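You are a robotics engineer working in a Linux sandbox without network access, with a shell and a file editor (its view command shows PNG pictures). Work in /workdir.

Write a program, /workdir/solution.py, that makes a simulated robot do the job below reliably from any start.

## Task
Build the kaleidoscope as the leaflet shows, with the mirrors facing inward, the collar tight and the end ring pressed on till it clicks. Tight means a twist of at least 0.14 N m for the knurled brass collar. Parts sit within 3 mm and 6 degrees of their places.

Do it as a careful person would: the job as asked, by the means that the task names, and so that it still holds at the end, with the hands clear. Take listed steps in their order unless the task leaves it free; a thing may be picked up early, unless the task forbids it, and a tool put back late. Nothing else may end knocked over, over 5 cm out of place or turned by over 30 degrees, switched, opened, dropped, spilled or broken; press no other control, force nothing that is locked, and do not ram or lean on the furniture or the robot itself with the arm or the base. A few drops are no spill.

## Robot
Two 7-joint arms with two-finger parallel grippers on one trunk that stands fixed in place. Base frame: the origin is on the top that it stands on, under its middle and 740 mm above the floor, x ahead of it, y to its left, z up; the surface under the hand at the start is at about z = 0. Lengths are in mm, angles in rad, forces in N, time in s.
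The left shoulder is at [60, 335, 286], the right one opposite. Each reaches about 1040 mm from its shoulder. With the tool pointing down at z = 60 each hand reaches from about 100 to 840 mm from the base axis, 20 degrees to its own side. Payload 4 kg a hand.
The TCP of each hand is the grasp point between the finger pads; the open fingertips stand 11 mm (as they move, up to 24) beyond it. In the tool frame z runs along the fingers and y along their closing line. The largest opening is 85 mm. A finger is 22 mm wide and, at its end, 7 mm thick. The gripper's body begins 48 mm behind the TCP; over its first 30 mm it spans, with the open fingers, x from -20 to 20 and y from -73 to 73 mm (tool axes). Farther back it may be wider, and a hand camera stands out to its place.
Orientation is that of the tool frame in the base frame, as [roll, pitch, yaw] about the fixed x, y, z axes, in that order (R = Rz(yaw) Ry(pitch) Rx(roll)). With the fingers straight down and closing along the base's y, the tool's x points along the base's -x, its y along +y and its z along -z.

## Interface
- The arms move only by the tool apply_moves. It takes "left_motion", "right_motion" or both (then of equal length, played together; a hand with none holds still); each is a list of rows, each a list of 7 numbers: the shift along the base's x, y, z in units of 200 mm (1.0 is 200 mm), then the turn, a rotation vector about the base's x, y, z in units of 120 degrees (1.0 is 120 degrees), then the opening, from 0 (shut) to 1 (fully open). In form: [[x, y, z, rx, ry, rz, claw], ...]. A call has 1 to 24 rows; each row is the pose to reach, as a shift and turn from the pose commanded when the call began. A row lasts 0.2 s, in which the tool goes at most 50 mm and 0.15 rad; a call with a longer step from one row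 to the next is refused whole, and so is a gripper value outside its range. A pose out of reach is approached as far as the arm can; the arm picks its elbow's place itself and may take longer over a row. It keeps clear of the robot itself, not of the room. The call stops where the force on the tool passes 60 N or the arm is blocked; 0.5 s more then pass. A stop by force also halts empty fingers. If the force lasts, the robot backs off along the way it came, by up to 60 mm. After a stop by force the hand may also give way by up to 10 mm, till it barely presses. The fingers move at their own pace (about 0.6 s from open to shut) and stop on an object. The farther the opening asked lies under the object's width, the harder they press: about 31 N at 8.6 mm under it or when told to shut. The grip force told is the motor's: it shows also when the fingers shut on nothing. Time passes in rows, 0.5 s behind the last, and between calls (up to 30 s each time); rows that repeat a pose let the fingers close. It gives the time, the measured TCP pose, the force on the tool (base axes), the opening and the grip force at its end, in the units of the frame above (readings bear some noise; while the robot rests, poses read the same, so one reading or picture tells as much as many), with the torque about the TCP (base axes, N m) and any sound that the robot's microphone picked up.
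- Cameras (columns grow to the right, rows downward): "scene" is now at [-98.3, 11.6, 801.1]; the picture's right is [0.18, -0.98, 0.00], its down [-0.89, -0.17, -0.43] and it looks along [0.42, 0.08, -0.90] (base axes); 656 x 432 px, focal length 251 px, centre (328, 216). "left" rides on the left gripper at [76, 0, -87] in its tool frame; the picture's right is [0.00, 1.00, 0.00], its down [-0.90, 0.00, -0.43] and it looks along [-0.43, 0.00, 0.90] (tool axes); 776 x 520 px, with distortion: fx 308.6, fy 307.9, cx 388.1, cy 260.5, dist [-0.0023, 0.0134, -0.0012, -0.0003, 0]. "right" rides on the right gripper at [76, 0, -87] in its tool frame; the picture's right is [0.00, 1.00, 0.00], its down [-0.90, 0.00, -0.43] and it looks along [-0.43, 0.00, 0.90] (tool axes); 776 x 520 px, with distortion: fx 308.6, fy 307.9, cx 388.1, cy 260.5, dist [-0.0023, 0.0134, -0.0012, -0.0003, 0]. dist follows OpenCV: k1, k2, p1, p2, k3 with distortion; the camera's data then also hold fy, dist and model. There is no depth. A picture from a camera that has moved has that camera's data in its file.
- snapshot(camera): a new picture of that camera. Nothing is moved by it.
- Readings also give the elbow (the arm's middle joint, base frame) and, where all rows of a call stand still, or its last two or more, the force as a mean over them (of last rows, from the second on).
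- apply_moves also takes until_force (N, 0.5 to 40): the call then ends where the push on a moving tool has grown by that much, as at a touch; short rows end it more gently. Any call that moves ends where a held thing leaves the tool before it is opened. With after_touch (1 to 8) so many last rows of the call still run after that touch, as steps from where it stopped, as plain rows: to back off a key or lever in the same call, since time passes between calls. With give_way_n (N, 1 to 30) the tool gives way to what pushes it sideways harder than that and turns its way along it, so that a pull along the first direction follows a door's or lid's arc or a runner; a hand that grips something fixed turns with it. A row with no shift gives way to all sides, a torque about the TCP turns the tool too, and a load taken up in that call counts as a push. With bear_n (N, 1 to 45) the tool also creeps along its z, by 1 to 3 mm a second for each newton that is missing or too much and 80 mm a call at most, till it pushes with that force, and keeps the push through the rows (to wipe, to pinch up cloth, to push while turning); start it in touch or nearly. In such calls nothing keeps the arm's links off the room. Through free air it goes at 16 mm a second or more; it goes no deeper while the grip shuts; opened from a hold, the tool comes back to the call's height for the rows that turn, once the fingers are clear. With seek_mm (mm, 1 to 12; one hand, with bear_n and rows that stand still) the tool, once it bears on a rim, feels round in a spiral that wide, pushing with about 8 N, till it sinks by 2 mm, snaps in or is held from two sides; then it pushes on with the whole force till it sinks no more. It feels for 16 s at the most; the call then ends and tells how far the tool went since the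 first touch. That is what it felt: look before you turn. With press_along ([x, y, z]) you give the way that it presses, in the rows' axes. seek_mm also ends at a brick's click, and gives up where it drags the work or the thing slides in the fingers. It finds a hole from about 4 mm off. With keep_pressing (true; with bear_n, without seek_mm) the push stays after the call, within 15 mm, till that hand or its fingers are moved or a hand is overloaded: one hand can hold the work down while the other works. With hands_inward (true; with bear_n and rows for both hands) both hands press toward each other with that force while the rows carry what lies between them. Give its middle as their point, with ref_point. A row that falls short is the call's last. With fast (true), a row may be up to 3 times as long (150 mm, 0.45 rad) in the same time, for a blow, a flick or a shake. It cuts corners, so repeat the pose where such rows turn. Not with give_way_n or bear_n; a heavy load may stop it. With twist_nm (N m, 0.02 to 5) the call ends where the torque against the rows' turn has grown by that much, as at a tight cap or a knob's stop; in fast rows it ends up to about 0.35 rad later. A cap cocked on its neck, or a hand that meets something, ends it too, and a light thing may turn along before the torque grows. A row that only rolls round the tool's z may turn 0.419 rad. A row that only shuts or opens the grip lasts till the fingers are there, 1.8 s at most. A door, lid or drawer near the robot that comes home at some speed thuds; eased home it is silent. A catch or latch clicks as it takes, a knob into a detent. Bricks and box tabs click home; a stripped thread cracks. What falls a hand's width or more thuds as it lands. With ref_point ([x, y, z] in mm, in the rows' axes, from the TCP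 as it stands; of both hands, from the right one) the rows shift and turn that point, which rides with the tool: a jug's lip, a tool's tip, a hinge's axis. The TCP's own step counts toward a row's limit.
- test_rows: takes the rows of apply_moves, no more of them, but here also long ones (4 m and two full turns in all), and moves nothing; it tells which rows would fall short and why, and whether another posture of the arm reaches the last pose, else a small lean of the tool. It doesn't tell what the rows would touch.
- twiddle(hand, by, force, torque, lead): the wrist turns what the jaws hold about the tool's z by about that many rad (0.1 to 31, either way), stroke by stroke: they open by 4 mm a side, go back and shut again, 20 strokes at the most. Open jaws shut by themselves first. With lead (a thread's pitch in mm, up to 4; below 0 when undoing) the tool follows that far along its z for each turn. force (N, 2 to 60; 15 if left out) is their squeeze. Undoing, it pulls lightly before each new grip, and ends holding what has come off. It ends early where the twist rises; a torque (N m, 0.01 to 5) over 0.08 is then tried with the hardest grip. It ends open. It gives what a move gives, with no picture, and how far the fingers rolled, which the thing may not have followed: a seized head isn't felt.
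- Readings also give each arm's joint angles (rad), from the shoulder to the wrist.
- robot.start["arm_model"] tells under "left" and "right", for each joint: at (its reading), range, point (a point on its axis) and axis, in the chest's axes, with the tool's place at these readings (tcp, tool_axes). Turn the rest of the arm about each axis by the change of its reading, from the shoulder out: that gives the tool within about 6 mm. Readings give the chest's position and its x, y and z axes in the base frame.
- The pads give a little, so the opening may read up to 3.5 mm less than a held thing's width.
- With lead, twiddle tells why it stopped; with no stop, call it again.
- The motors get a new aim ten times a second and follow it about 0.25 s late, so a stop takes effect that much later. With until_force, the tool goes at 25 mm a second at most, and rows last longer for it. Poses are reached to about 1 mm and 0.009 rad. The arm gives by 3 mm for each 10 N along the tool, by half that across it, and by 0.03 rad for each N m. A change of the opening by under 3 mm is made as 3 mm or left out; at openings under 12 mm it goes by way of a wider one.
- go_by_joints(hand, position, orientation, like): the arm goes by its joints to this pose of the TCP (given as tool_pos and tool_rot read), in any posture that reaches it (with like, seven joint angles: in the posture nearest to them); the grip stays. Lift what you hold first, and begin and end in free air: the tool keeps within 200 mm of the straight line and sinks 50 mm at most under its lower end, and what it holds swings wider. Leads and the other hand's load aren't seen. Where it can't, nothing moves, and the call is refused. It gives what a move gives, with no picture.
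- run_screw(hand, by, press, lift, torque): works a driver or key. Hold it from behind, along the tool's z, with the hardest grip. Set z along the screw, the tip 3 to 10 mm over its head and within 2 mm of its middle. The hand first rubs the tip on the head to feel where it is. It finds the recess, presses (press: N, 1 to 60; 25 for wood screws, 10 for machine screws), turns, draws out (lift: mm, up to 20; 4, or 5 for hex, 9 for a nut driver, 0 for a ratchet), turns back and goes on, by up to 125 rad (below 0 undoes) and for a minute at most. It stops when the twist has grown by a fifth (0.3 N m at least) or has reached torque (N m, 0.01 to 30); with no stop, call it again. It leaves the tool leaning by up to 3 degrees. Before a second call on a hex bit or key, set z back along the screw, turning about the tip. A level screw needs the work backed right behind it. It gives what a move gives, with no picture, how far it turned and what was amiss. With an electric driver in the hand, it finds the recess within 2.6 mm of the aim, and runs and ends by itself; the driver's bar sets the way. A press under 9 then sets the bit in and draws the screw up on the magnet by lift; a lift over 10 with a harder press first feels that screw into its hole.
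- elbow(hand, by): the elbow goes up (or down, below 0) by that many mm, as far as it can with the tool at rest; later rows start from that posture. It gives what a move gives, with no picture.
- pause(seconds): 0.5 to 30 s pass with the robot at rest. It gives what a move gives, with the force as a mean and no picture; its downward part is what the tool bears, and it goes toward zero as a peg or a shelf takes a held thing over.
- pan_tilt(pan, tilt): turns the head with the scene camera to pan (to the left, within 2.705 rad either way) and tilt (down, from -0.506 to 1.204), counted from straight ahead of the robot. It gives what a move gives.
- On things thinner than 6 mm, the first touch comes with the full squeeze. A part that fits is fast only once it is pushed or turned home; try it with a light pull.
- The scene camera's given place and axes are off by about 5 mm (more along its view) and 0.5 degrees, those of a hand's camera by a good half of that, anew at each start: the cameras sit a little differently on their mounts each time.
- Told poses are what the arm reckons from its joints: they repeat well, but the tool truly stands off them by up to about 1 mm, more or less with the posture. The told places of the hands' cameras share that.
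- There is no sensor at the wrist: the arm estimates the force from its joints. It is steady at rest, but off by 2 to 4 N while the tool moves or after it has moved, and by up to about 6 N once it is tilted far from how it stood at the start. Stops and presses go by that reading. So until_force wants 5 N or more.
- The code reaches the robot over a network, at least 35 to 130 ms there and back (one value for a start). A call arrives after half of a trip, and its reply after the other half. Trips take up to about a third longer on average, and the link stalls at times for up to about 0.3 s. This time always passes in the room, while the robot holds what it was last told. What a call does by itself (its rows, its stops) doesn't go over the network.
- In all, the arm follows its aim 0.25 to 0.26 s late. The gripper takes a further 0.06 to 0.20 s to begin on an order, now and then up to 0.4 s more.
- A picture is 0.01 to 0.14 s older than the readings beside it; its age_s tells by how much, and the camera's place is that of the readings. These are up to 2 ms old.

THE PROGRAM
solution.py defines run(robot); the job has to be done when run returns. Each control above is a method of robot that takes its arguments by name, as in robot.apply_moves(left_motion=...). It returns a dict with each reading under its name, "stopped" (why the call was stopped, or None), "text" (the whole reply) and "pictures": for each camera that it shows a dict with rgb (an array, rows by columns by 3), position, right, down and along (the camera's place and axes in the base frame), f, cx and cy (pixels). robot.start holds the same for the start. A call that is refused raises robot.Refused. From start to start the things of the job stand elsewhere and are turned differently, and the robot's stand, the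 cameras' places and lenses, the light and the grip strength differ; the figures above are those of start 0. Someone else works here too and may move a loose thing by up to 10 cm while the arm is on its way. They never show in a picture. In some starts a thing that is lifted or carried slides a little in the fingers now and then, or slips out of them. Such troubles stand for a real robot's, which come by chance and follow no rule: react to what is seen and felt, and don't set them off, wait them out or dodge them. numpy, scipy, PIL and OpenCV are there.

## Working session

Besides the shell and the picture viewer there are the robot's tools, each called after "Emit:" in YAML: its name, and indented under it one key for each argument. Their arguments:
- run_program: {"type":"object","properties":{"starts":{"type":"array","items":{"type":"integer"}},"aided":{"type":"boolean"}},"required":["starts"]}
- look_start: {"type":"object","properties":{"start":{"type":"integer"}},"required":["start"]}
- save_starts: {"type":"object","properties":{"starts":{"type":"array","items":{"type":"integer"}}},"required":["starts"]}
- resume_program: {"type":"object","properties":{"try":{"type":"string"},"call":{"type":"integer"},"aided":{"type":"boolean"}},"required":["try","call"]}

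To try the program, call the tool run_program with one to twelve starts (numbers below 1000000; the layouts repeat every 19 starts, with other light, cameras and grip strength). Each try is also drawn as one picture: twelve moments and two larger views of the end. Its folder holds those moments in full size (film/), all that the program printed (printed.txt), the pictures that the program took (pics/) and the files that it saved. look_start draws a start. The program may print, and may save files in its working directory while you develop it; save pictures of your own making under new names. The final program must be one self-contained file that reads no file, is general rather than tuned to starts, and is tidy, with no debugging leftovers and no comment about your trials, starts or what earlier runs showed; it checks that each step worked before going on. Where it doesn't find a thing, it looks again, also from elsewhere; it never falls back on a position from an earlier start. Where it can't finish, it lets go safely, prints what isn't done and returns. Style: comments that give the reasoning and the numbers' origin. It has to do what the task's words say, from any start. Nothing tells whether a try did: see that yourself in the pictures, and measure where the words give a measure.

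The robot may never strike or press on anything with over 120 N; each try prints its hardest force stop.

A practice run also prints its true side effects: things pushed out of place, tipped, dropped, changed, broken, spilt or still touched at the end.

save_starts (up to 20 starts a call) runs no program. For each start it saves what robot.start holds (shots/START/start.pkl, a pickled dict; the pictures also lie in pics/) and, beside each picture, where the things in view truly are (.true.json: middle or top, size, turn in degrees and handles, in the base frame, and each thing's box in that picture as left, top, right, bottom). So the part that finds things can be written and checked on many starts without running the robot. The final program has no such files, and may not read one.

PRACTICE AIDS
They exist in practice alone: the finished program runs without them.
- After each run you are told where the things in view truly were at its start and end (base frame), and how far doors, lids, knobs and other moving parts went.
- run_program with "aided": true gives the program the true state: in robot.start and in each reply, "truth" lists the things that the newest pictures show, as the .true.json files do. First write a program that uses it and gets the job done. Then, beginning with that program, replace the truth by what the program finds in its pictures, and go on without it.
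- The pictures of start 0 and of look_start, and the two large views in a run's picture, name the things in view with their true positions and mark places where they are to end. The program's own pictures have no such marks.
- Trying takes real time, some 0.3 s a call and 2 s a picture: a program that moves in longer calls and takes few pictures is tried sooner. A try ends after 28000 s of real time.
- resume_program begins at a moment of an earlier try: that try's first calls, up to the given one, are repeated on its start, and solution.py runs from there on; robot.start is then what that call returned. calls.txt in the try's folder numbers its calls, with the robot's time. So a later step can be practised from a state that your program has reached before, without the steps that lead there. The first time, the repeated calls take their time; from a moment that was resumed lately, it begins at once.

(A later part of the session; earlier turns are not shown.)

```bash
cd /workdir && ls && wc -l src/*.py && cat dev/build.sh && cat src/00_head.py src/05_parts.py
```

```text
dev
pics
runs
shots
solution.py
src
start0
t1.py
t2.py
t3.py
   45 src/00_head.py
   48 src/05_parts.py
   59 src/10_view.py
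   46 src/20_board.py
  274 src/30_arm.py
  182 src/40_space.py
   90 src/50_fit.py
  150 src/55_spot.py
  512 src/60_job.py
  110 src/95_dev.py
 1516 total
#!/bin/sh
# build.sh [final | STATE.pkl [extra.py]]
cd /workdir
if [ "$1" = final ]; then cat src/[0-8]*.py > solution.py; else cat src/[0-9]*.py > solution.py
  if [ -n "$1" ] && [ "$1" != - ]; then python3 -c "import sys;print('RESUME =',open(sys.argv[1],'rb').read())" $1 >> solution.py; fi
  if [ -n "$2" ]; then cat $2 >> solution.py; fi
fi
python3 -m py_compile solution.py && wc -l solution.py; rm -rf __pycache__
from itertools import product
from typing import NamedTuple

import cv2
import numpy as np
from scipy.ndimage import gaussian_filter1d
from scipy.optimize import least_squares
from scipy.spatial.transform import Rotation

UP = np.array([0.0, 0.0, 1.0])
BOARD_TOP = 20.0
BOARD_X, BOARD_Y = (-60.0, 130.0), (-280.0, 280.0)
RIM_Z, RIM_R = 142.0, 21.35
SLOT_RADIUS = 11.3
MIRROR_LENGTH, MIRROR_HALF, MIRROR_TOP = 122.0, 14.0, 142.0
RACK_X, RACK_YS, RACK_TOP = -25.0, (105.0, 170.0, 235.0), 50.0
POST_RADIUS = 13.0
SLOT_AIM = 11.5
MIRROR_SEATED, MIRROR_GRIP = 154.0, 15.0
PITCH, TIGHT = 1.5, 0.3
HOVER = 45.0
SLIDE = 10.0
SHOULDER = 56.0
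CAMERA = np.array([76.0, 0.0, -87.0])


def unit(degrees):
    """The level unit vector at this azimuth."""
    a = np.radians(degrees)
    return np.stack([np.cos(a), np.sin(a), 0 * a], -1)


def turn(degrees):
    """The rotation about the vertical by this angle."""
    c, s = np.cos(np.radians(degrees)), np.sin(np.radians(degrees))
    return np.array([[c, -s, 0], [s, c, 0], [0, 0, 1.0]])


def wrap(degrees):
    return (degrees + 180) % 360 - 180


def azimuth(v):
    return np.degrees(np.arctan2(v[1], v[0]))


class Edge(NamedTuple):
    """A circular edge of a round thing."""
    radius: float
    height: float  # over the thing's bottom
    arc: str = "all"  # or only the "near" or "far" half, where it is the thing's silhouette
    sense: tuple = None  # colour weights that rise outward across it; None: any change of colour


class Part(NamedTuple):
    """A round part of the kit. Sizes are measured on the parts; places are in the board's frame."""
    name: str
    width: float
    height: float
    home: tuple  # where the board presents it: the first place to look
    marks: tuple  # rings (from radius, to radius, shade) that tell it from above
    edges: tuple  # its outline on the board and in the hand
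    pinch: float  # height at which the pads hold it
    depth: float  # how far the fingertips' lowest corner reaches below that
    landing: float  # height of its bottom over the table when it meets the barrel's stack
    seat: float  # the same when it is fully home
    seated: tuple  # its outline there


BRASS = (1, 0.6, -0.6)
GREEN = (-1, 1.5, -0.5)
LIGHTER, DARKER = (0.6, 0.6, 0.6), (-0.6, -0.6, -0.6)
RIM = (Edge(RIM_R, 0, "all", BRASS),)

COLLAR = Part("collar", 56, 30, (80, 170, 20), ((0, 11, "dark"), (19, 25, "brass"), (19, 25, "brass")),
              (Edge(16.8, 22.5, "all", BRASS), Edge(28.1, 0.9, "near", (-1, -0.3, 1.3))),
              16, 10, 139.5, 135.0, (Edge(16.8, 22.5, "all", (1, 0, -1)),))
CLEAR = Part("clear pane", 44, 3, (-20, -115, 38), ((15, 21, "glass"), (15, 21, "glass"), (26, 31, "not glass")),
             (Edge(22, 2.9, "far", (0, -1, 0)), Edge(22, 0.4, "near", (0, -1, 0))),
             1.5, 3.0, 166.5, 157.3, (Edge(22.2, 2.2, "all", (0.5, -1, -0.5)), Edge(17, 0, "all", (1, 0, -1))))
DISH = Part("chip dish", 50.5, 16.4, (-20, -210, 20), ((0, 12, "chips"), (20, 24, "dark"), (20, 24, "grey")),
            (Edge(25.2, 16.4, "far", LIGHTER), Edge(18.8, 14.2, "near", DARKER), Edge(18.8, 2.3, "far", DARKER)),
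            11, 4.5, 160.5, 160.5,
            (Edge(25.2, 16.4, "far", LIGHTER), Edge(18.8, 14.2, "near", DARKER), Edge(18.8, 2.3, "far", DARKER)))
FROSTED = Part("frosted pane", 44, 4, (70, -115, 38), ((0, 19, "white"), (0, 19, "white"), (27, 32, "not white")),
               (Edge(22.1, 3.2, "far", DARKER), Edge(22.1, 0.1, "near", DARKER)),
               2, 3.2, 178.2, 175.0, (Edge(21.7, 4.1, "all", DARKER),))
RING = Part("end ring", 57, 23.4, (70, -210, 20), ((0, 10, "not red"), (20, 27, "red"), (20, 27, "red")),
            (Edge(28.7, 23.3, "far", (-1.5, 1.5, 0)), Edge(28.8, 0, "near", (-1.5, 1.5, 0)),
             Edge(17.9, 23.3, "all", (1.5, -0.7, 0))),
            16, 9, 161.3, 160.0,
            (Edge(18, 23.4, "near", DARKER), Edge(18, 20.7, "far", DARKER), Edge(28.6, 23.4, "far", (-1, 2, 0))))
ROUND_PARTS = (COLLAR, CLEAR, DISH, FROSTED, RING)
```

```bash
cd /workdir && cat src/60_job.py
```

```text
def grip_point(part, tilt):
    """The point between the pads (tool axes) at which a round part is pinched by a tool tilted so far.

    On a tilted hand it lies towards the 22 mm wide finger's lower corner, so that enough pad is under it.
    """
    x, t = min(7.0, tilt / 2), np.radians(tilt)
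    return np.array([x, 0, fingertip(part.width) - (part.depth - (11 - x) * np.sin(t)) / np.cos(t)])


def holding(point, place, az, tilt):
    """The tool pose that has `point` (tool axes) at `place`."""
    return place - tool_axes(az, tilt) @ point, az, tilt


def overlook(point, place, az, tilt):
    """From 45 mm ahead and 15 mm above that, the camera sees the barrel's top past what is held."""
    return holding(point, place + 45 * unit(az) + 15 * UP, az, tilt)


class Plan(NamedTuple):
    cost: float
    arm: Arm
    tilt: float
    pick: float  # azimuth at the pick
    put: float  # azimuth at the barrel


class Job:
    """The leaflet's steps, each checked before the next."""

    def __init__(self, robot):
        self.rig = Rig(robot)
        self.space = None
        self.arm = None  # the arm at work
        self.stack = RIM, RIM_Z  # outline of the last thing on the barrel, and the height that it counts from
        self.axis = None  # where the latest part was aimed
        self.slots = []  # azimuths of the barrel's empty slots
        self.way_back = None  # where the thing in the hand was taken, and how far it was lifted

    # Finding one's way about

    def find_bench(self):
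        picture = self.rig.robot.start["pictures"]["scene"]
        for pan in (0.0, 0.7, -0.7, 1.4, -1.4, None):
            origin, yaw, score = find_board(View(picture))
            # The board's whole outline is worth 1.5, the barrel 0.5; the arms hide some of the outline.
            if score > 1.1:
                self.space = Space(self.rig, origin, yaw)
                return
            if pan is not None:
                self.rig.call("pan_tilt", pan=pan, tilt=1.1)
                picture = self.rig.call("snapshot", camera="scene")["pictures"]["scene"]
        raise Trouble("the board with the barrel is not in sight")

    @property
    def stack_top(self):
        return self.space.posts["barrel"][3]

    def grow_stack(self, top):
        self.space.posts["barrel"] = (*self.space.posts["barrel"][:3], max(top, self.stack_top))

    def easiest(self, arm, poses_at, opening, at):
        """(strain, azimuth) of the least awkward way to take the poses that `poses_at` gives for an azimuth."""
        return min((self.space.strain(arm, poses_at(az), opening, at, arm is not self.arm), az)
                   for az in self.space.yaw + np.arange(0, 360, 15))

    def look_at(self, target, ahead, left, below, roll=None):
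        """A picture of `target` from the easiest side, or from as near to that roll of the wrist as is easy."""
        arm = self.arm
        poses = [viewpoint(target, az, tilt, ahead + below * np.tan(np.radians(tilt)), left, below)
                 for tilt in (0, 12, 24) for az in range(0, 360, 15)]
        costs = [self.space.strain(arm, [pose], arm.opening) + pose[2]
                 + (0 if roll is None else 0.3 * abs(arm.roll(*pose) - roll)) for pose in poses]
        if np.isinf(min(costs)):
            return None
        self.space.travel(arm, poses[np.argmin(costs)])
        return arm.look()

    def beside_barrel(self, arm):
        """Whether this arm's foot stands so near the barrel that its shoulder cramps a hand there."""
        return np.linalg.norm((arm.shoulder - self.space.origin)[:2]) < 190

    def take_over(self, arm):
        """Makes this arm the one at work, with the other one well away from the barrel."""
        self.withdraw()
        self.arm, space, other = arm, self.space, self.rig.other(arm)
        if self.beside_barrel(other):
            space.stand_aside(other)
        else:
            space.make_way(arm, [(space.to_base(0, 0, z), az, 0) for z in (180, 290) for az in range(0, 360, 90)], 50)
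        if arm.mount is None:
            self.calibrate()

    def withdraw(self):
        """Lifts the working hand clear of all that stands on the board; a far-reaching arm also draws in."""
        arm = self.arm
        if arm:
            out = (arm.place - arm.shoulder) * [1, 1, 0]
            arm.shift(max(0.0, 230 - arm.place[2]) * UP)
            arm.shift(max(0.0, 290 - arm.place[2]) * UP - out * max(0.0, 1 - 520 / np.linalg.norm(out)))

    def calibrate(self):
        """Finds the hand camera's true mount, and the barrel's axis, from views of the barrel's top.

        Views from opposite sides tell the camera's offset, views from two heights its lean.
        """
        arm, space, (edges, z) = self.arm, self.space, self.stack
        arm.opening = 85.0
        side = 110 if arm.roll(*arm.pose) > 0 else -110
        guess, search, views, sightings = space.to_base(0, 0, z), 40, [], []
        for ahead, left, below, roll in ((50, 0, 220, side), (15, 20, 130, side), (55, -45, 140, 0), (10, 45, 170, 0),
                                         (55, -20, 130, -side), (15, 25, 210, -side), (40, 0, 180, 0), (40, 0, 150, side)):
            view = self.look_at(guess + edges[0].height * UP, ahead, left, below, roll)
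            # The camera's error along its view makes the top look up to 10 mm nearer or farther than it is.
            seen = view and max((fit_round(view, edges, guess + error * UP, search) for error in (0, -5, 5, -10, 10)),
                                key=lambda seen: seen.quality - 0.3 * abs(seen.growth))
            # The reach and the gaps are reckoned for an upright elbow.
            if abs(arm.swivel) > 0.3 and space.gaps(arm, arm.pose, 85).min() > 10:
                self.rig.call("elbow", hand=arm.name, by=250)
            if seen and seen.quality > 0.6:
                guess, search = np.array([*seen.bottom[:2], z]), 10
                space.origin[:2] = guess[:2]
                views.append(view)
                sightings.append(seen)
            if len(views) == 6:
                break
        if len(views) < 5:
            raise Trouble("the barrel's top could not be made out")
        arm.mount, centre, spread = calibrate(views, sightings, guess)
        if spread > 0.5:
            raise Trouble("the views of the barrel do not agree")
        space.origin[:2] = centre[:2]
        if edges is RIM:
            slot = slot_direction(views, centre)
            self.slots = [slot, slot + 120, slot + 240]
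            # The barrel's hexagonal foot keys it to the board, so its slots also give the board's exact yaw.
            space.yaw += np.clip((slot - space.yaw + 30) % 60 - 30, -3, 3)

    def barrel_axis(self, view):
        """The barrel's axis as this view has it: the arm's own error differs by up to 1 mm between postures."""
        edges, z = self.stack
        seen = fit_round(view, edges, self.space.to_base(0, 0, z))
        return seen.bottom * [1, 1, 0] if seen.quality > 0.5 else self.space.origin

    def attempt(self, step, *arguments):
        for _ in range(6):
            try:
                return step(*arguments)
            except Miss as miss:
                why = miss
                self.arm.shift(max(0.0, 230 - self.arm.place[2]) * UP)
        raise Trouble(why)

    # The mirrors

    def plan_mirror(self, arm, y, top, back, slots):
        """How to take the strip at `top` to one of these slots so that its back, now facing `back`, faces out."""
        space, plans = self.space, []
        point = np.array([0, 0, fingertip(3) - MIRROR_GRIP])
        # The fingers must close across the strip, but the hand is free to tilt in its plane.
        for side, tilt in product((90, -90), (0, 20, 30)):
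            grasp = holding(point, top, back + side, tilt)
            cost = space.strain(arm, [grasp, moved(grasp, 140 * UP), self.beside(top, back, back + side)], 25,
                                [("mirror", y), ("rack", y)], arm is not self.arm)
            for slot in slots:
                mouth = space.to_base(0, 0, RIM_Z) + SLOT_RADIUS * unit(slot)
                poses = [holding(point, mouth + z * UP, slot + side, tilt) for z in (28, 90, MIRROR_LENGTH + 26)]
                strain = space.strain(arm, poses, 14, ["barrel"], arm is not self.arm)
                plans.append((Plan(cost + strain + 3 * abs(tilt), arm, tilt, back + side, slot + side), slot))
        return min(plans, key=lambda plan: plan[0].cost)

    @staticmethod
    def beside(top, back, az):
        """A viewpoint along a strip in the rack, far enough to one side to show that side's colour."""
        return viewpoint(top + 30 * unit(back), az, 0, 60, 0, 150)

    def choose_arm(self):
        space = self.space

        def cost(arm):
            return sum(self.plan_mirror(arm, y, space.to_base(RACK_X, y, MIRROR_TOP), space.yaw, [space.yaw + slot])[0].cost
                       for y, slot in zip(RACK_YS, (60, 180, 300)))

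        self.take_over(min(self.rig.arms, key=lambda arm: (self.beside_barrel(arm), cost(arm))))

    def take_mirror(self, y):
        """Lifts the strip at rack place y out; returns the plan, its slot and its top in tool axes."""
        arm, space = self.arm, self.space
        guess = space.to_base(RACK_X, y, MIRROR_TOP)
        arm.opening = 25.0
        for back in (space.yaw, space.yaw + 180):
            plan, slot = self.plan_mirror(arm, y, guess, back, self.slots)
            if np.isinf(plan.cost):
                continue
            space.travel(arm, self.beside(guess, back, plan.pick))
            view = arm.look()
            top = find_strip(view, guess, plan.pick, (15, 15))
            if top is not None and shows_blue(view, top, plan.pick, mat_colour(view, space)):
                break
        else:
            raise Miss("no strip with a blue back is within reach in the rack")
        space.posts["mirror", y] = (*space.to_board(top)[:2], MIRROR_HALF, MIRROR_TOP)
        point = np.array([0, 0, fingertip(3) - MIRROR_GRIP])
        grasp = holding(point, top, plan.pick, plan.tilt)
        space.travel(arm, moved(grasp, 25 * UP), [grasp, moved(grasp, 140 * UP)])
        if arm.feel(grasp[0] - arm.place, 4, 6) and arm.place[2] > grasp[0][2] + 3:
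            raise Miss("the fingers met something over the strip")
        arm.settle(point, top, (1.0, 0.7, 1.0))
        arm.grip(0)
        if not 1.5 < arm.width < 4:
            arm.grip(25)
            raise Miss("the fingers did not close on the strip")
        strip = (top - np.linspace(0, MIRROR_LENGTH - 10, 8)[:, None] * UP - arm.place) @ arm.axes * [1, 0, 1]
        arm.hold(np.c_[strip[2:], np.full(6, MIRROR_HALF)])
        self.way_back = arm.pose, 140
        space.posts.pop(("mirror", y), None)
        # Slowly till its foot has left the rack, then up till it hangs over the other strips.
        arm.rows([(z * UP, np.zeros(3)) for z in (5, 11, 18, 26, 35, 55, 85, 120, 150)])
        return plan, slot, strip[0]

    def enter_slot(self, plan, slot, top):
        """Brings the held strip's foot into the slot's mouth, which leaves it about 0.4 mm to each side."""
        arm, space, az, tilt = self.arm, self.space, plan.put, plan.tilt
        foot = top - MIRROR_LENGTH * UP @ tool_axes(az, tilt)
        for along, out in ((0, 0), (0, 0), (0, 0.4), (0, -0.4), (0.6, 0.2), (-0.6, 0.2), (0.6, -0.3), (-0.6, -0.3), (0, 0.8)):
            mouth = space.to_base(0, 0, RIM_Z) + SLOT_RADIUS * unit(slot)
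            # The strips already in stand 12 mm proud of the rim.
            space.travel(arm, holding(foot, mouth + 26 * UP, az, tilt), [holding(top, mouth + 28 * UP, az, tilt)])
            view = arm.look()
            seen = strip_in_hand(view, arm.place, arm.axes, top, plan.tilt)
            if seen is None:
                continue
            # A lean of under a degree may be the picture's error, and the slot's play takes it.
            foot, tilt = seen[0], seen[1] if abs(seen[1] - plan.tilt) > 1 else plan.tilt
            mouth = self.barrel_axis(view) + RIM_Z * UP + (SLOT_AIM + out) * unit(slot) + along * unit(az)
            if abs(tilt - arm.tilt) > 1 or np.linalg.norm((mouth - arm.where(foot))[:2]) > 2:
                arm.go(holding(foot, mouth + 17 * UP, az, tilt))
            arm.level(az, tilt)
            if not arm.feel(mouth + 2.5 * UP - arm.where(foot), 2):
                arm.settle(foot, mouth + 2 * UP, (0.35, 0.18, 0.8))
                arm.feel(-7 * UP, 0.6)
                if arm.where(foot)[2] < RIM_Z - 3:
                    return
            arm.shift(18 * UP)
        raise Trouble("the strip does not enter its slot")

    def fit_mirror(self, y):
        arm, space = self.arm, self.space
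        plan, slot, top = self.take_mirror(y)
        self.enter_slot(plan, slot, top)
        # Down till the fingertips are level with the seated strips' tops; it slides the rest by itself.
        for _ in range(3):
            rest = min(arm.where([x, 0, fingertip(3)])[2] for x in (-11, 11)) - (MIRROR_SEATED + 0.5)
            if rest < 3 or not arm.feel(-rest * UP, 5, 7):
                break
        arm.let_go(14)
        self.slots.remove(slot)
        self.grow_stack(MIRROR_SEATED)
        seated = space.to_base(0, 0, MIRROR_SEATED) + SLOT_AIM * unit(slot)
        for _ in range(3):
            arm.shift(30 * UP)
            # From here each mm that it stands too high moves its far end by 0.7 mm in the picture.
            seen = find_strip(arm.look(), seated, plan.put, (12, 2))
            if seen is not None and np.linalg.norm(seen - seated) < 1.6:
                return
            arm.grip(0)
            arm.feel(seated - 3 * UP - arm.where([0, 0, fingertip(0)]), 2, 8)
        raise Trouble("the strip does not sit in its slot")

    # The round parts

    def plan_part(self, part, bottom):
        """The arm, tilt and azimuths for a part. Its tilt holds from pick to put, so that the part stays level."""
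        plans = []
        landing = self.space.to_base(0, 0, part.landing + part.pinch)
        clear = self.space.to_base(0, 0, max(self.stack_top, part.landing) + part.pinch + SLIDE)
        for arm in sorted(self.rig.arms, key=lambda arm: arm is not self.arm):
            for tilt in range(0, 26, 5):
                # Upright is best, and a change of hands costs a camera's calibration.
                cost = tilt + 15 * (arm is not self.arm)
                if plans and cost > min(plan.cost for plan in plans):
                    break
                point = grip_point(part, tilt)
                pick = self.easiest(arm, lambda az: [holding(point, bottom + z * UP, az, tilt) for z in (part.pinch, part.pinch + HOVER)],
                                    part.width + 16, [part.name, ("post", part.name)])
                put = self.easiest(arm, lambda az: [holding(point, landing, az, tilt), overlook(point, clear, az, tilt)],
                                   part.width + 10, ["barrel"])
                plans.append(Plan(cost + pick[0] + put[0], arm, tilt, pick[1], put[1]))
        plan = min(plans, key=lambda plan: plan.cost)
        if np.isinf(plan.cost):
            raise Trouble("neither hand has room to take it")
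        return plan

    def search(self, part, near):
        """Looks about for a part that is not where it was thought to be, the nearest places first."""
        space = self.space
        self.arm.opening = 85.0
        places = [space.to_base(x, y, BOARD_TOP) for x in (-70, 60) for y in (-230, -90, 90, 230)]
        for target, roll in [(near, 90), (near, -90)] + [(p, None) for p in sorted(places, key=lambda p: np.linalg.norm(p - near))]:
            view = self.look_at(np.array([*target[:2], BOARD_TOP]), 60, 0, 270, roll)
            seen = view and spot(view, part, space)
            if seen:
                return seen.bottom
        raise Trouble("it is nowhere in sight")

    def take_part(self, part):
        """Lifts a round part; returns the plan and the pinched point of its axis in tool axes."""
        space = self.space
        bottom = space.to_base(*space.posts[part.name][:2], space.posts[part.name][3] - part.height)
        for _ in range(6):
            # Off its post, a pane leaves the fingertips no room under it.
            held = part if bottom[2] > BOARD_TOP + 1 else part._replace(depth=min(part.depth, part.pinch))
            plan = self.plan_part(held, bottom)
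            if plan.arm is not self.arm:
                self.take_over(plan.arm)
                continue
            arm, point = self.arm, grip_point(held, plan.tilt)
            arm.opening = part.width + 16
            grasp = holding(point, bottom + part.pinch * UP, plan.pick, plan.tilt)
            space.travel(arm, moved(grasp, HOVER * UP), [grasp])
            # Someone may have moved it meanwhile, so it is only taken where the last look shows it.
            seen = spot(arm.look(), part, space)
            expected, bottom = bottom, seen.bottom if seen else self.search(part, bottom)
            space.note(part, bottom)
            if seen and np.linalg.norm(bottom - expected) < 5:
                break
        else:
            raise Miss("it does not stay where it is seen")
        pinch = bottom + part.pinch * UP
        if arm.feel(pinch - arm.where(point), 5, 6) and arm.where(point)[2] > pinch[2] + 2:
            # Something unknown stands under a fingertip, so the next plan has to turn the fingers away from here.
            for side in (1, -1):
                x, y, z = space.to_board(arm.where([0, side * (arm.opening / 2 + 4), fingertip(arm.opening)]))
                space.posts["touched", part.name, side] = (x, y, 2, z)
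            raise Miss("the fingers met something beside it")
        arm.settle(point, pinch, (0.8, 0.6, 0.4))
        arm.grip(0)
        if abs(arm.width - part.width) > 2.5:
            arm.grip(min(85, part.width + 16))
            raise Miss("the fingers did not close on it")
        rim = bottom + (5 - SLIDE) * UP + (part.width / 2 - 5) * unit(np.arange(0, 360, 45))
        arm.hold(np.c_[(rim - arm.place) @ arm.axes, np.full(len(rim), 5.0)])
        self.way_back = arm.pose, HOVER
        point = (pinch - arm.place) @ arm.axes * [1, 0, 1]
        arm.rows([(z * UP, np.zeros(3)) for z in (6, 20, HOVER)])
        return plan, point

    def land_part(self, part, plan, point):
        """Lowers the held part on to the barrel till it rests there, and lets go."""
        arm, space, az, tilt = self.arm, self.space, plan.put, plan.tilt
        clear = (max(self.stack_top, part.landing) + part.pinch + SLIDE) * UP

        def excess():
            return arm.where(point)[2] - part.pinch - part.landing

        for _ in range(2):
            space.travel(arm, overlook(point, space.origin + clear, az, tilt), [holding(point, space.origin + clear, az, tilt)])
            # The frosted pane lies loose by over a millimetre, so the ring is aimed at the barrel itself.
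            self.axis = space.origin if part is RING else self.barrel_axis(arm.look())
            arm.go(holding(point, self.axis + clear + 6 * UP, az, tilt))
            arm.level(az, tilt)
            arm.settle(point, self.axis + clear + 3 * UP, (0.3, 0.3, 1.0))
            # 8 N carry it over a chamfer; the arm gives 2.5 mm before the push is that large.
            if not arm.feel(-(SLIDE - 1) * UP, 2, 8):
                arm.feel(-(excess() + 5.5) * UP, 1, 8)
            # Resting too high, it has caught on a rim or has slid down in the fingers. Feeling round cures
            # the first; the rims that it could not leave that way stand 14 mm or more over its landing.
            if excess() > 2:
                arm.rows([(np.zeros(3), np.zeros(3))] * 2, bear_n=9, seek_mm=3)
            if excess() < 12:
                arm.let_go(part.width + 10)
                return
            arm.shift(25 * UP)
        self.put_back()
        raise Miss("it does not go on to the barrel")

    def lies_in_place(self, part, z, looks):
        """Whether the part's outline shows on the barrel's axis with its bottom at z, in one of so many looks."""
        arm, place = self.arm, self.axis + z * UP
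        arm.shift(max(0.0, z + part.height + 35 - arm.place[2]) * UP)
        for roll in (None, 0, 90, -90)[:looks]:
            view = self.look_at(place + part.height * UP, 40, 0, 150, roll)
            seen = view and fit_round(view, part.seated, place, 4)
            # The parts have up to 1.5 mm of play; a height error of 4 mm shows as 0.7 mm of growth.
            if seen and seen.quality > 0.5 and np.linalg.norm(seen.bottom - place) < 2.2 and seen.growth < 0.9:
                return True
        return False

    def centre_part(self, part):
        """Shuts the fingers to the part's width from two sides, so that it drops home if it sits on a rim."""
        arm, point = self.arm, grip_point(part, 0)
        pinch = self.axis + (part.landing + part.pinch + 0.7) * UP
        _, az = self.easiest(arm, lambda az: [holding(point, pinch, az + d, 0) for d in (-35, 35)], 85, ["barrel"])
        for d in (-35, 35, -35):
            arm.opening = 85.0
            self.space.travel(arm, holding(point, pinch + 40 * UP, az + d, 0))
            if not arm.feel(pinch + 2 * UP - arm.where(point), 4, 6):
                arm.settle(point, pinch, (0.6, 0.3, 0.4))
                arm.grip(part.width + 0.5)
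                arm.grip(part.width + 14)
            arm.shift(40 * UP)

    def fit_part(self, part):
        space, self.axis = self.space, self.space.origin
        try:
            self.land_part(part, *self.take_part(part))
        except Slip:
            # It has fallen straight down: on to the barrel, where it may still go home, or else on to the board.
            below = np.array([*self.arm.place[:2], BOARD_TOP])
            on_post = np.linalg.norm((space.to_board(below) - part.home)[:2]) < POST_RADIUS
            space.note(part, np.array([*below[:2], part.home[2] if on_post else BOARD_TOP]))
            if np.linalg.norm((below - space.origin)[:2]) > 60:
                raise
            self.centre_part(part)
            if not self.lies_in_place(part, part.landing if part in (COLLAR, RING) else part.seat, 2):
                space.note(part, self.search(part, below))
                raise
        for remedies in (2, 1, 0):
            if part is COLLAR:
                self.tighten()
            if part is RING:
                self.press_ring()
            self.grow_stack(part.seat + part.height)
            if self.lies_in_place(part, part.seat, 3):
                break
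            if not remedies or part in (COLLAR, RING):
                raise Trouble("it does not lie in its place")
            self.centre_part(part)
        del space.posts[part.name]
        self.stack = part.seated, part.seat

    def tighten(self):
        """Screws the collar down, in strokes over the widest turn that the hand has room for."""
        arm, space = self.arm, self.space
        place = self.axis + (COLLAR.landing + COLLAR.pinch + grip_point(COLLAR, 0)[2]) * UP
        facing = azimuth(place - arm.shoulder) + 180  # the azimuth at which the last joint is at zero
        rolls = np.arange(-140, 141, 10)
        strains = np.array([space.strain(arm, [(place, facing + roll, 0)], 72, ["barrel"]) for roll in rolls])
        # A stroke of up to 150 degrees goes straight forward; a longer one would first roll back.
        gain, first, last = max((rolls[j] - rolls[i] - 3 * strains[i:j + 1].max(), rolls[j], rolls[i])
                                for i in range(len(rolls)) for j in range(i + 3, min(i + 16, len(rolls))))
        if np.isinf(gain):
            raise Trouble("the hand has no room to turn it")
        space.make_way(arm, [(place, facing + roll, 0) for roll in range(last, first + 1, 10)])
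        rolled, stops = 0.0, 0
        while stops < 2:
            # The thread is three turns long.
            if rolled > 5 * 2 * np.pi:
                raise Trouble("it turns without getting tight")
            arm.opening = COLLAR.width + 14
            arm.go((place - min(rolled / (2 * np.pi), 3) * PITCH * UP, facing + first, 0))
            reply = self.rig.call("twiddle", hand=arm.name, by=float(np.radians(first - last)), force=20,
                                  torque=TIGHT, lead=PITCH)
            rolled += max(reply["fingers rolled"], 0.5)
            # One stop may be a knock or noise: it is tight when the next stroke meets the torque at once, too.
            stops = stops + 1 if "torque asked for" in (reply["stopped"] or "") else 0
            if stops == 2 and reply["fingers rolled"] > 0.6:
                stops = 1

    def press_ring(self):
        """Presses the ring home with both fingertips on its top: held by its sides, it would slide in the grip."""
        arm, top = self.arm, self.axis + (RING.landing + RING.height) * UP
        # Opened by 45 mm, the 7 mm thick fingertips stand on the middle of its face.
        tip = np.array([0, 0, fingertip(45)])
        _, az = self.easiest(arm, lambda az: [holding(tip, top, az, 0)], 45, ["barrel"])
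        arm.shift(28 * UP)
        arm.opening = 45.0
        self.space.travel(arm, holding(tip, top + 10 * UP, az, 0))
        arm.level(az, 0)
        arm.settle(tip, top + 5 * UP, (0.6, 0.6, 1.0))
        arm.feel(-11 * UP)
        # Arm and fingers give about 4 mm for each 10 N, so the push grows to 25, 35 and 45 N.
        clicked = any("heard:" in arm.shift(-depth * UP, 1)["text"] for depth in (10, 4, 4))
        arm.shift(15 * UP, 5)
        if not clicked:
            raise Trouble("it does not click")

    # Ending

    def put_back(self):
        """Sets what is in the hand down where it was taken."""
        arm, (pose, lift) = self.arm, self.way_back
        self.withdraw()
        self.space.travel(arm, moved(pose, lift * UP))
        arm.feel(-lift * UP, 5)
        arm.let_go(arm.width + 14)

    def clear_away(self):
        if self.arm and len(self.arm.load):
            self.put_back()
        self.withdraw()


def run(robot):
    job = Job(robot)
    steps = [("finding the board", job.find_bench), ("finding the barrel", job.choose_arm)]
    steps += [(f"mirror {n}", job.fit_mirror, y) for n, y in enumerate(RACK_YS, 1)]
    steps += [(part.name, job.fit_part, part) for part in ROUND_PARTS]
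    for n, (name, *step) in enumerate(steps):
        try:
            job.attempt(*step)
        except (Trouble, robot.Refused) as trouble:
            print(f"Stopped at {name}: {trouble}. Not done: {', '.join(later[0] for later in steps[n:])}.")
            break
    else:
        print("The kaleidoscope is built.")
    try:
        job.clear_away()
    except (Trouble, robot.Refused) as trouble:
        print(f"The hand could not be taken clear: {trouble}.")
```

```bash
cd /workdir && cat src/10_view.py src/20_board.py src/30_arm.py
```

```text
class View:
    """A picture with its camera. `mount` corrects the told camera pose (shift, turn; camera axes)."""

    def __init__(self, picture, mount=np.zeros(6)):
        self.rgb = picture["rgb"].astype(np.float32)
        # The told axes are rounded, so take the nearest true rotation.
        u, _, vt = np.linalg.svd(np.array([picture[k] for k in ("right", "down", "along")], float).T)
        self.told = np.array(picture["position"], float), u @ vt
        self.focal = np.array([picture["f"], picture.get("fy", picture["f"])], float)
        self.centre = np.array([picture["cx"], picture["cy"]], float)
        self.dist = np.array(picture.get("dist", [0] * 5), float)
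        self.remount(mount)

    def remount(self, mount):
        place, axes = self.told
        self.place = place + axes @ mount[:3]
        self.axes = axes @ Rotation.from_rotvec(mount[3:]).as_matrix()
        return self

    def rays(self, points):
        """Directions to these points in the camera's axes; they do not depend on a later remount."""
        return (points - self.place) @ self.axes

    def on_level(self, rays, z):
        d = rays @ self.axes.T
        return self.place + d * ((z - self.place[2]) / d[..., 2:])

    def pixels(self, points):
        d = self.rays(np.asarray(points, float))
        depth = np.maximum(d[..., 2], 1e-3)
        x, y = np.clip(d[..., 0] / depth, -3, 3), np.clip(d[..., 1] / depth, -3, 3)
        k1, k2, p1, p2, k3 = self.dist
        r = x * x + y * y
        gain = 1 + np.minimum(r, 3) * (k1 + np.minimum(r, 3) * (k2 + k3 * np.minimum(r, 3)))
        x, y = x * gain + 2 * p1 * x * y + p2 * (r + 2 * x * x), y * gain + p1 * (r + 2 * y * y) + 2 * p2 * x * y
        return np.stack([x, y], -1) * self.focal + self.centre

    def shows(self, points):
        uv = self.pixels(points)
        return ((uv >= 2) & (uv <= np.array(self.rgb.shape[1::-1]) - 3)).all(-1)

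    def colours(self, points):
        """The colours at a 2-D array of base-frame points."""
        uv = self.pixels(points).astype(np.float32)
        return np.maximum(cv2.remap(self.rgb, uv[..., 0], uv[..., 1], cv2.INTER_CUBIC,
                                    borderMode=cv2.BORDER_REPLICATE), 0)


def logs(colours):
    """Log colours: light and colour cast become offsets. The 8 keeps the grain of dark pixels small."""
    return np.log(colours + 8)


def level_grid(centre, yaw, xs, ys, z):
    """Points [i, j] at xs[i], ys[j] in axes turned by yaw about `centre`, at height z."""
    return (np.array([centre[0], centre[1], z])
            + xs[:, None, None] * unit(yaw) + ys[None, :, None] * unit(yaw + 90))


def board_outline():
    """Points along the board's edge with their outward normals, in the board's frame."""
    (x0, x1), (y0, y1) = BOARD_X, BOARD_Y
    sides = [((x, y, BOARD_TOP), (n, 0, 0)) for x, n in ((x0, -1), (x1, 1)) for y in np.arange(y0 + 10, y1, 10)]
    ends = [((x, y, BOARD_TOP), (0, n, 0)) for y, n in ((y0, -1), (y1, 1)) for x in np.arange(x0 + 10, x1, 10)]
    return np.array(sides + ends, float).transpose(1, 0, 2)


def warmth(colours):
    """High on the bright yellow wood, low on the dark grey mat."""
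    return logs(colours) @ np.array([1.5, 0.0, -1.0], np.float32)


def find_board(view):
    """Barrel place, board yaw and a score (0..2) from a picture of the whole table.

    Every place and yaw is scored by the mat-to-wood step along the board's outline, plus the red of
    a barrel standing at that place, which also tells the board's two ends apart.
    """
    cell = 5.0
    span = np.arange(-1100, 1101, cell)
    yaws = np.arange(0, 360, 2.0)
    flat = level_grid((0, 0), 0, span, span, BOARD_TOP)
    wood = np.where(view.shows(flat), warmth(view.colours(flat)), np.nan).astype(np.float32)
    red = 0
    for z in (65, 85, 105, 125):
        axis = flat + (z - BOARD_TOP) * UP
        red = red + np.clip(logs(view.colours(axis)) @ [1, -1.5, 0.5] - 0.2, 0, 0.5) * view.shows(axis) / 2
    red = cv2.GaussianBlur(red.astype(np.float32), (0, 0), 2)
    cells = np.argwhere(red > 0.3)
    if not len(cells):
        return None, None, 0.0
    cells = cells[np.argsort(-red[tuple(cells.T)])[:1500]]
    points, normals = board_outline()[:, ::2, :2]
    wood = np.pad(wood, 70, constant_values=np.nan)
    best = (None, None, 0.0)
    for yaw in yaws:
        inner, outer = (np.round((points + d * normals) @ turn(yaw)[:2, :2].T / cell).astype(int) + 70
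                        + cells[:, None] for d in (-9, 9))
        step = wood[outer[..., 0], outer[..., 1]] - wood[inner[..., 0], inner[..., 1]]
        score = np.clip(np.nan_to_num(step) / 0.5, -0.5, 1).mean(1) * 1.5 + red[tuple(cells.T)] * 0.5
        k = np.argmax(score)
        if score[k] > best[2]:
            best = (span[cells[k]], yaw, score[k])
    return best

class Trouble(Exception):
    """The job cannot go on; the text says why."""


class Miss(Trouble):
    """One attempt at a part failed and the hand is empty; the step may start over."""


class Slip(Miss):
    """The thing has left the fingers on the way."""


def tool_axes(az, tilt=0.0):
    """Tool pointing down, its camera looking along azimuth `az`; `tilt` leans the wrist to the camera's side."""
    c, s = np.cos(np.radians(tilt)), np.sin(np.radians(tilt))
    return turn(az) @ np.array([[-c, 0, s], [0, 1, 0], [-s, 0, -c]])


def viewpoint(target, az, tilt, ahead, left, below):
    """The tool pose from which the camera has `target` so far ahead (along az), to its left and below it."""
    camera = target - ahead * unit(az) - left * unit(az + 90) + below * UP
    return camera - tool_axes(az, tilt) @ CAMERA, az, tilt


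def moved(pose, shift):
    return pose[0] + shift, pose[1], pose[2]


def fingertip(opening):
    """How far the fingertips stand beyond the TCP: the pads swing on 57 mm links (11 mm open, 24 shut)."""
    return np.sqrt(57.1 ** 2 - (opening / 2 - 5) ** 2) - 32.5


def hand_balls(opening):
    """Balls (x, y, z, radius; tool axes) that cover fingers, knuckles, body, wrist and cameras."""
    tip, half = fingertip(opening), opening / 2
    side = [(x, half + 4, tip - back, 5) for x in (-7, 7) for back in (5, 17, 29)]
    side += [(0, half + 14, tip - 45, 14), (0, half / 2 + 32, -42, 16), (0, 45 + half / 5, -62, 20), (55, 30, -162, 22)]
    middle = [(0, 0, -82, 38), (0, 0, -120, 42), (52, 0, -120, 22), (80, 0, -100, 24), (55, 0, -165, 24)]
    middle += [(0, 0, z, 45) for z in (-170, -215, -260, -310)]
    return np.array(side + [(x, -y, z, r) for x, y, z, r in side] + middle, float)


class Arm:
    """One arm: its readings, its reach, and moves given as absolute poses."""

    def __init__(self, rig, name):
        self.rig, self.name = rig, name
        self.mount = None
        self.load = np.zeros((0, 4))  # balls that cover what is in the fingers, in tool axes
        self.opening = min(85.0, self.width)
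        self.random = np.random.default_rng(0)
        model = rig.robot.start["arm_model"][name]
        chest = np.array(rig.reply["chest position"], float)
        joints = chest + np.array(model["point"]) @ np.array(rig.reply["chest axes"])
        tcp = chest + np.array(model["tcp"]) @ np.array(rig.reply["chest axes"])
        self.shoulder = np.array([*joints[0, :2], joints[1, 2]])
        self.upper, self.fore, self.hand = np.linalg.norm(np.diff([*joints[1::2], tcp], axis=0), axis=1)
        # The elbow's limit sets how near the wrist can come to the shoulder.
        self.nearest = np.sqrt(self.upper ** 2 + self.fore ** 2
                               + 2 * self.upper * self.fore * np.cos(model["range"][3][1]))
        self.wrist_limit, self.roll_limit = (np.degrees(model["range"][j][1]) for j in (5, 6))
        # The arms are mirror images, so their joints count opposite ways.
        self.foot_sign = np.sign(model["axis"][0][2])
        self.roll_sign = np.sign(np.dot(model["axis"][6], np.cross(*self.axes[:, :2].T)))

    def read(self, what):
        return np.array(self.rig.reply[f"{self.name}_{what}"], float)

    @property
    def place(self):
        return self.read("tool_pos")

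    @property
    def axes(self):
        return Rotation.from_euler("xyz", self.read("tool_rot")).as_matrix()

    @property
    def width(self):
        return float(self.read("grip_width"))

    @property
    def az(self):
        return azimuth(self.axes[:, 1]) - 90

    @property
    def tilt(self):
        return np.degrees(np.arcsin(np.clip(-self.axes[2, 0], -1, 1)))

    @property
    def pose(self):
        return self.place, self.az, self.tilt

    def girth(self, place):
        """How far from the foot's axis the robot keeps a hand at `place`: more along the shoulder's hinge."""
        off = np.radians(azimuth(place - self.shoulder)) - self.foot_sign * self.read("joint angles")[0]
        return SHOULDER + 10 * np.sin(off) ** 2

    def wrist(self, place, az, tilt):
        return place - self.hand * tool_axes(az, tilt)[:, 2]

    def roll(self, place, az, tilt):
        """The last joint's angle with the elbow upright: 0 when the camera looks back at the arm's foot."""
        return wrap(az - azimuth(self.wrist(place, az, tilt) - self.shoulder) - 180)

    def elbow_circle(self, wrist):
        """Middle of the circle on which the elbow can lie, and its upward and sideways radii."""
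        line = wrist - self.shoulder
        d = np.linalg.norm(line)
        out = (self.upper ** 2 - self.fore ** 2 + d * d) / (2 * d)
        up = UP - line * line[2] / d ** 2
        up *= np.sqrt(max(self.upper ** 2 - out ** 2, 1)) / np.linalg.norm(up)
        return self.shoulder + line * out / d, up, np.cross(line / d, up)

    @property
    def swivel(self):
        """How far the elbow now leans from upright (rad); ordinary moves about keep this angle."""
        middle, up, side = self.elbow_circle(self.wrist(*self.pose))
        elbow = self.read("elbow") - middle
        return np.arctan2(elbow @ side, elbow @ up)

    def reach(self, place, az, tilt):
        """The margin to the joints' limits at this pose, scaled to count like a gap in mm."""
        wrist = self.wrist(place, az, tilt)
        line = wrist - self.shoulder
        d = np.linalg.norm(line)
        middle, up, _ = self.elbow_circle(wrist)
        forearm = wrist - middle - up
        bend = np.degrees(np.arccos(forearm @ tool_axes(az, tilt)[:, 2] / np.linalg.norm(forearm)))
        # A wrist right over the foot is singular, so it stays 100 mm away from the foot's axis.
        return min(2.5 * (d - self.nearest), 1.5 * (self.upper + self.fore - 3 - d), np.linalg.norm(line[:2]) - 100,
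                   2 * (self.wrist_limit - bend))

    def balls(self, pose, opening, swivel):
        """Balls that cover the hand, and balls that cover the forearm and upper arm, at this pose."""
        place, az, tilt = pose
        hand = np.vstack([hand_balls(opening), self.load])
        hand[:, :3] = place + hand[:, :3] @ tool_axes(az, tilt).T
        wrist = self.wrist(*pose)
        middle, up, side = self.elbow_circle(wrist)
        elbow = middle + up * np.cos(swivel) + side * np.sin(swivel)
        share = np.linspace(0, 1, 7)[1:, None]
        links = np.vstack([wrist + share * (elbow - wrist), elbow + share * (self.shoulder - elbow)])
        return hand, np.c_[links, np.full(len(links), 50.0)]

    def rows(self, steps, **options):
        """One call; each step is (shift in mm, turn in rad) from the pose now commanded."""
        motion = [[*map(float, np.divide(shift, 200)), *map(float, np.divide(spin, np.radians(120))),
                   min(1.0, self.opening / 85)] for shift, spin in steps]
        reply = self.rig.call("apply_moves", **{f"{self.name}_motion": motion}, **options)
        # Fingers that were told to shut close fully once the part is gone; the thinnest part reads 2.6 mm.
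        if len(self.load) and (self.width < 1.2 or abs(self.width - self.held_width) > 4):
            self.let_go(self.held_width + 10)
            raise Slip("it slipped out of the fingers")
        return reply

    def shift(self, shift, stride=30.0, **options):
        n = int(np.clip(np.ceil(np.linalg.norm(shift) / stride), 1, 24))
        return self.rows([(np.multiply(shift, i / n), np.zeros(3)) for i in range(1, n + 1)], **options)

    def feel(self, shift, stride=1.0, force=5.0):
        """Moves till the push has grown by `force`; tells whether it touched.

        The stop comes 0.25 s late, so the stride (mm a row) sets how much harder it pushes: 4 N for each mm.
        """
        return self.shift(shift, stride, until_force=force)["stopped"] is not None

    def grip(self, opening):
        self.opening = opening
        self.rows([(np.zeros(3), np.zeros(3))])

    def hold(self, load):
        self.load, self.held_width = load, self.width

    def let_go(self, opening):
        self.load = self.load[:0]
        self.grip(opening)

    def path(self, stops, density=1):
        """Poses through these stops, `density` to a row, never rolling through the last joint's limit."""
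        poses = [self.pose]
        joints = np.degrees(self.read("joint angles"))
        # With the wrist bent the other way, the last joint reads half a turn off.
        true_roll = -self.roll_sign * joints[6] if joints[5] > 0 else self.roll(*self.pose)
        roll = true_roll + wrap(self.roll(*self.pose) - true_roll)
        for place, az, tilt in stops:
            place0, az0, tilt0 = poses[-1]
            swing = wrap(azimuth(self.wrist(place, az, tilt) - self.shoulder)
                         - azimuth(self.wrist(*poses[-1]) - self.shoulder))
            spin = self.roll(place, az, tilt) - roll + swing
            roll = self.roll(place, az, tilt)
            # A row may hold 50 mm and 0.15 rad; 42 mm and 7.5 degrees leave room for the landing error.
            n = density * int(np.ceil(max(np.linalg.norm(place - place0) / 42, np.hypot(spin, tilt - tilt0) / 7.5) - 0.02))
            poses += [(place0 + (place - place0) * i / n, az0 + spin * i / n, tilt0 + (tilt - tilt0) * i / n)
                      for i in range(1, n + 1)]
        return poses[1:]

    def arc(self, swing, radius, z):
        """Stops, 30 degrees apart at most, that swing the hand round the arm's foot at this radius and height."""
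        place, az, tilt = self.pose
        heading = azimuth(place - self.shoulder)
        return [(np.array([*(self.shoulder + radius * unit(heading + s))[:2], z]), az + s, tilt)
                for s in np.linspace(0, swing, int(abs(swing) // 30) + 2)]

    def follow(self, poses):
        """Moves through these poses in free air."""
        for first in range(0, len(poses), 22):
            place, axes = self.place, self.axes
            steps = [(p - place, Rotation.from_matrix(tool_axes(az, tilt) @ axes.T).as_rotvec())
                     for p, az, tilt in poses[first:first + 22]]
            stopped = self.rows(steps)["stopped"]
            if stopped:
                raise Trouble(stopped)

    def go(self, *stops):
        self.follow(self.path(stops))

    def where(self, point):
        """Base-frame place of a point given in tool axes."""
        return self.place + self.axes @ point

    # A move lands up to 0.5 mm and 4 mrad off at random on each axis that it moves, and the readings show
    # by how much. So fine positioning approaches the goal anew until one landing is good enough.

    def level(self, az, tilt, tolerance=0.005):
        done, goals = np.zeros(3), []
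        for _ in range(10):
            error = Rotation.from_matrix(tool_axes(az, tilt) @ self.axes.T).as_rotvec()
            wrong = np.abs(error) >= tolerance
            if not wrong.any():
                return
            goals.append(done + error)
            spin = (np.mean(goals, 0) - done) * wrong
            spin *= min(1, 0.1 / max(np.linalg.norm(spin), 1e-9))
            detour = self.random.choice([-1, 1], 3) * self.random.uniform(0.012, 0.025, 3) * wrong
            done += spin
            self.rows([(np.zeros(3), s) for s in (spin + detour, spin, spin)])

    def settle(self, point, goal, tolerance):
        """Brings `point` (tool axes) to `goal`, within `tolerance` along each of the tool's axes."""
        done, goals = np.zeros(3), []
        for _ in range(25):
            error = goal - self.where(point)
            if (np.abs(error @ turn(self.az)) < tolerance).all():
                return
            goals.append(done + error)
            shift = np.mean(goals, 0) - done
            detour = self.random.choice([-1, 1], 3) * self.random.uniform(1.2, 2.0, 3)
            detour[2] = abs(detour[2])
            if abs(error[2]) < tolerance[2]:
                shift[2] = detour[2] = 0
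            done += shift
            self.rows([(s, np.zeros(3)) for s in (shift + detour, shift, shift)])

    def look(self):
        picture = self.rig.call("snapshot", camera=self.name)["pictures"][self.name]
        return View(picture) if self.mount is None else View(picture, self.mount)


class Rig:
    """The robot with its latest readings."""

    def __init__(self, robot):
        self.robot, self.reply = robot, robot.start
        self.arms = [Arm(self, name) for name in ("left", "right")]

    def call(self, control, **arguments):
        reply = getattr(self.robot, control)(**arguments)
        self.reply = {**self.reply, **reply}
        return reply

    def other(self, arm):
        return self.arms[arm is self.arms[0]]
```

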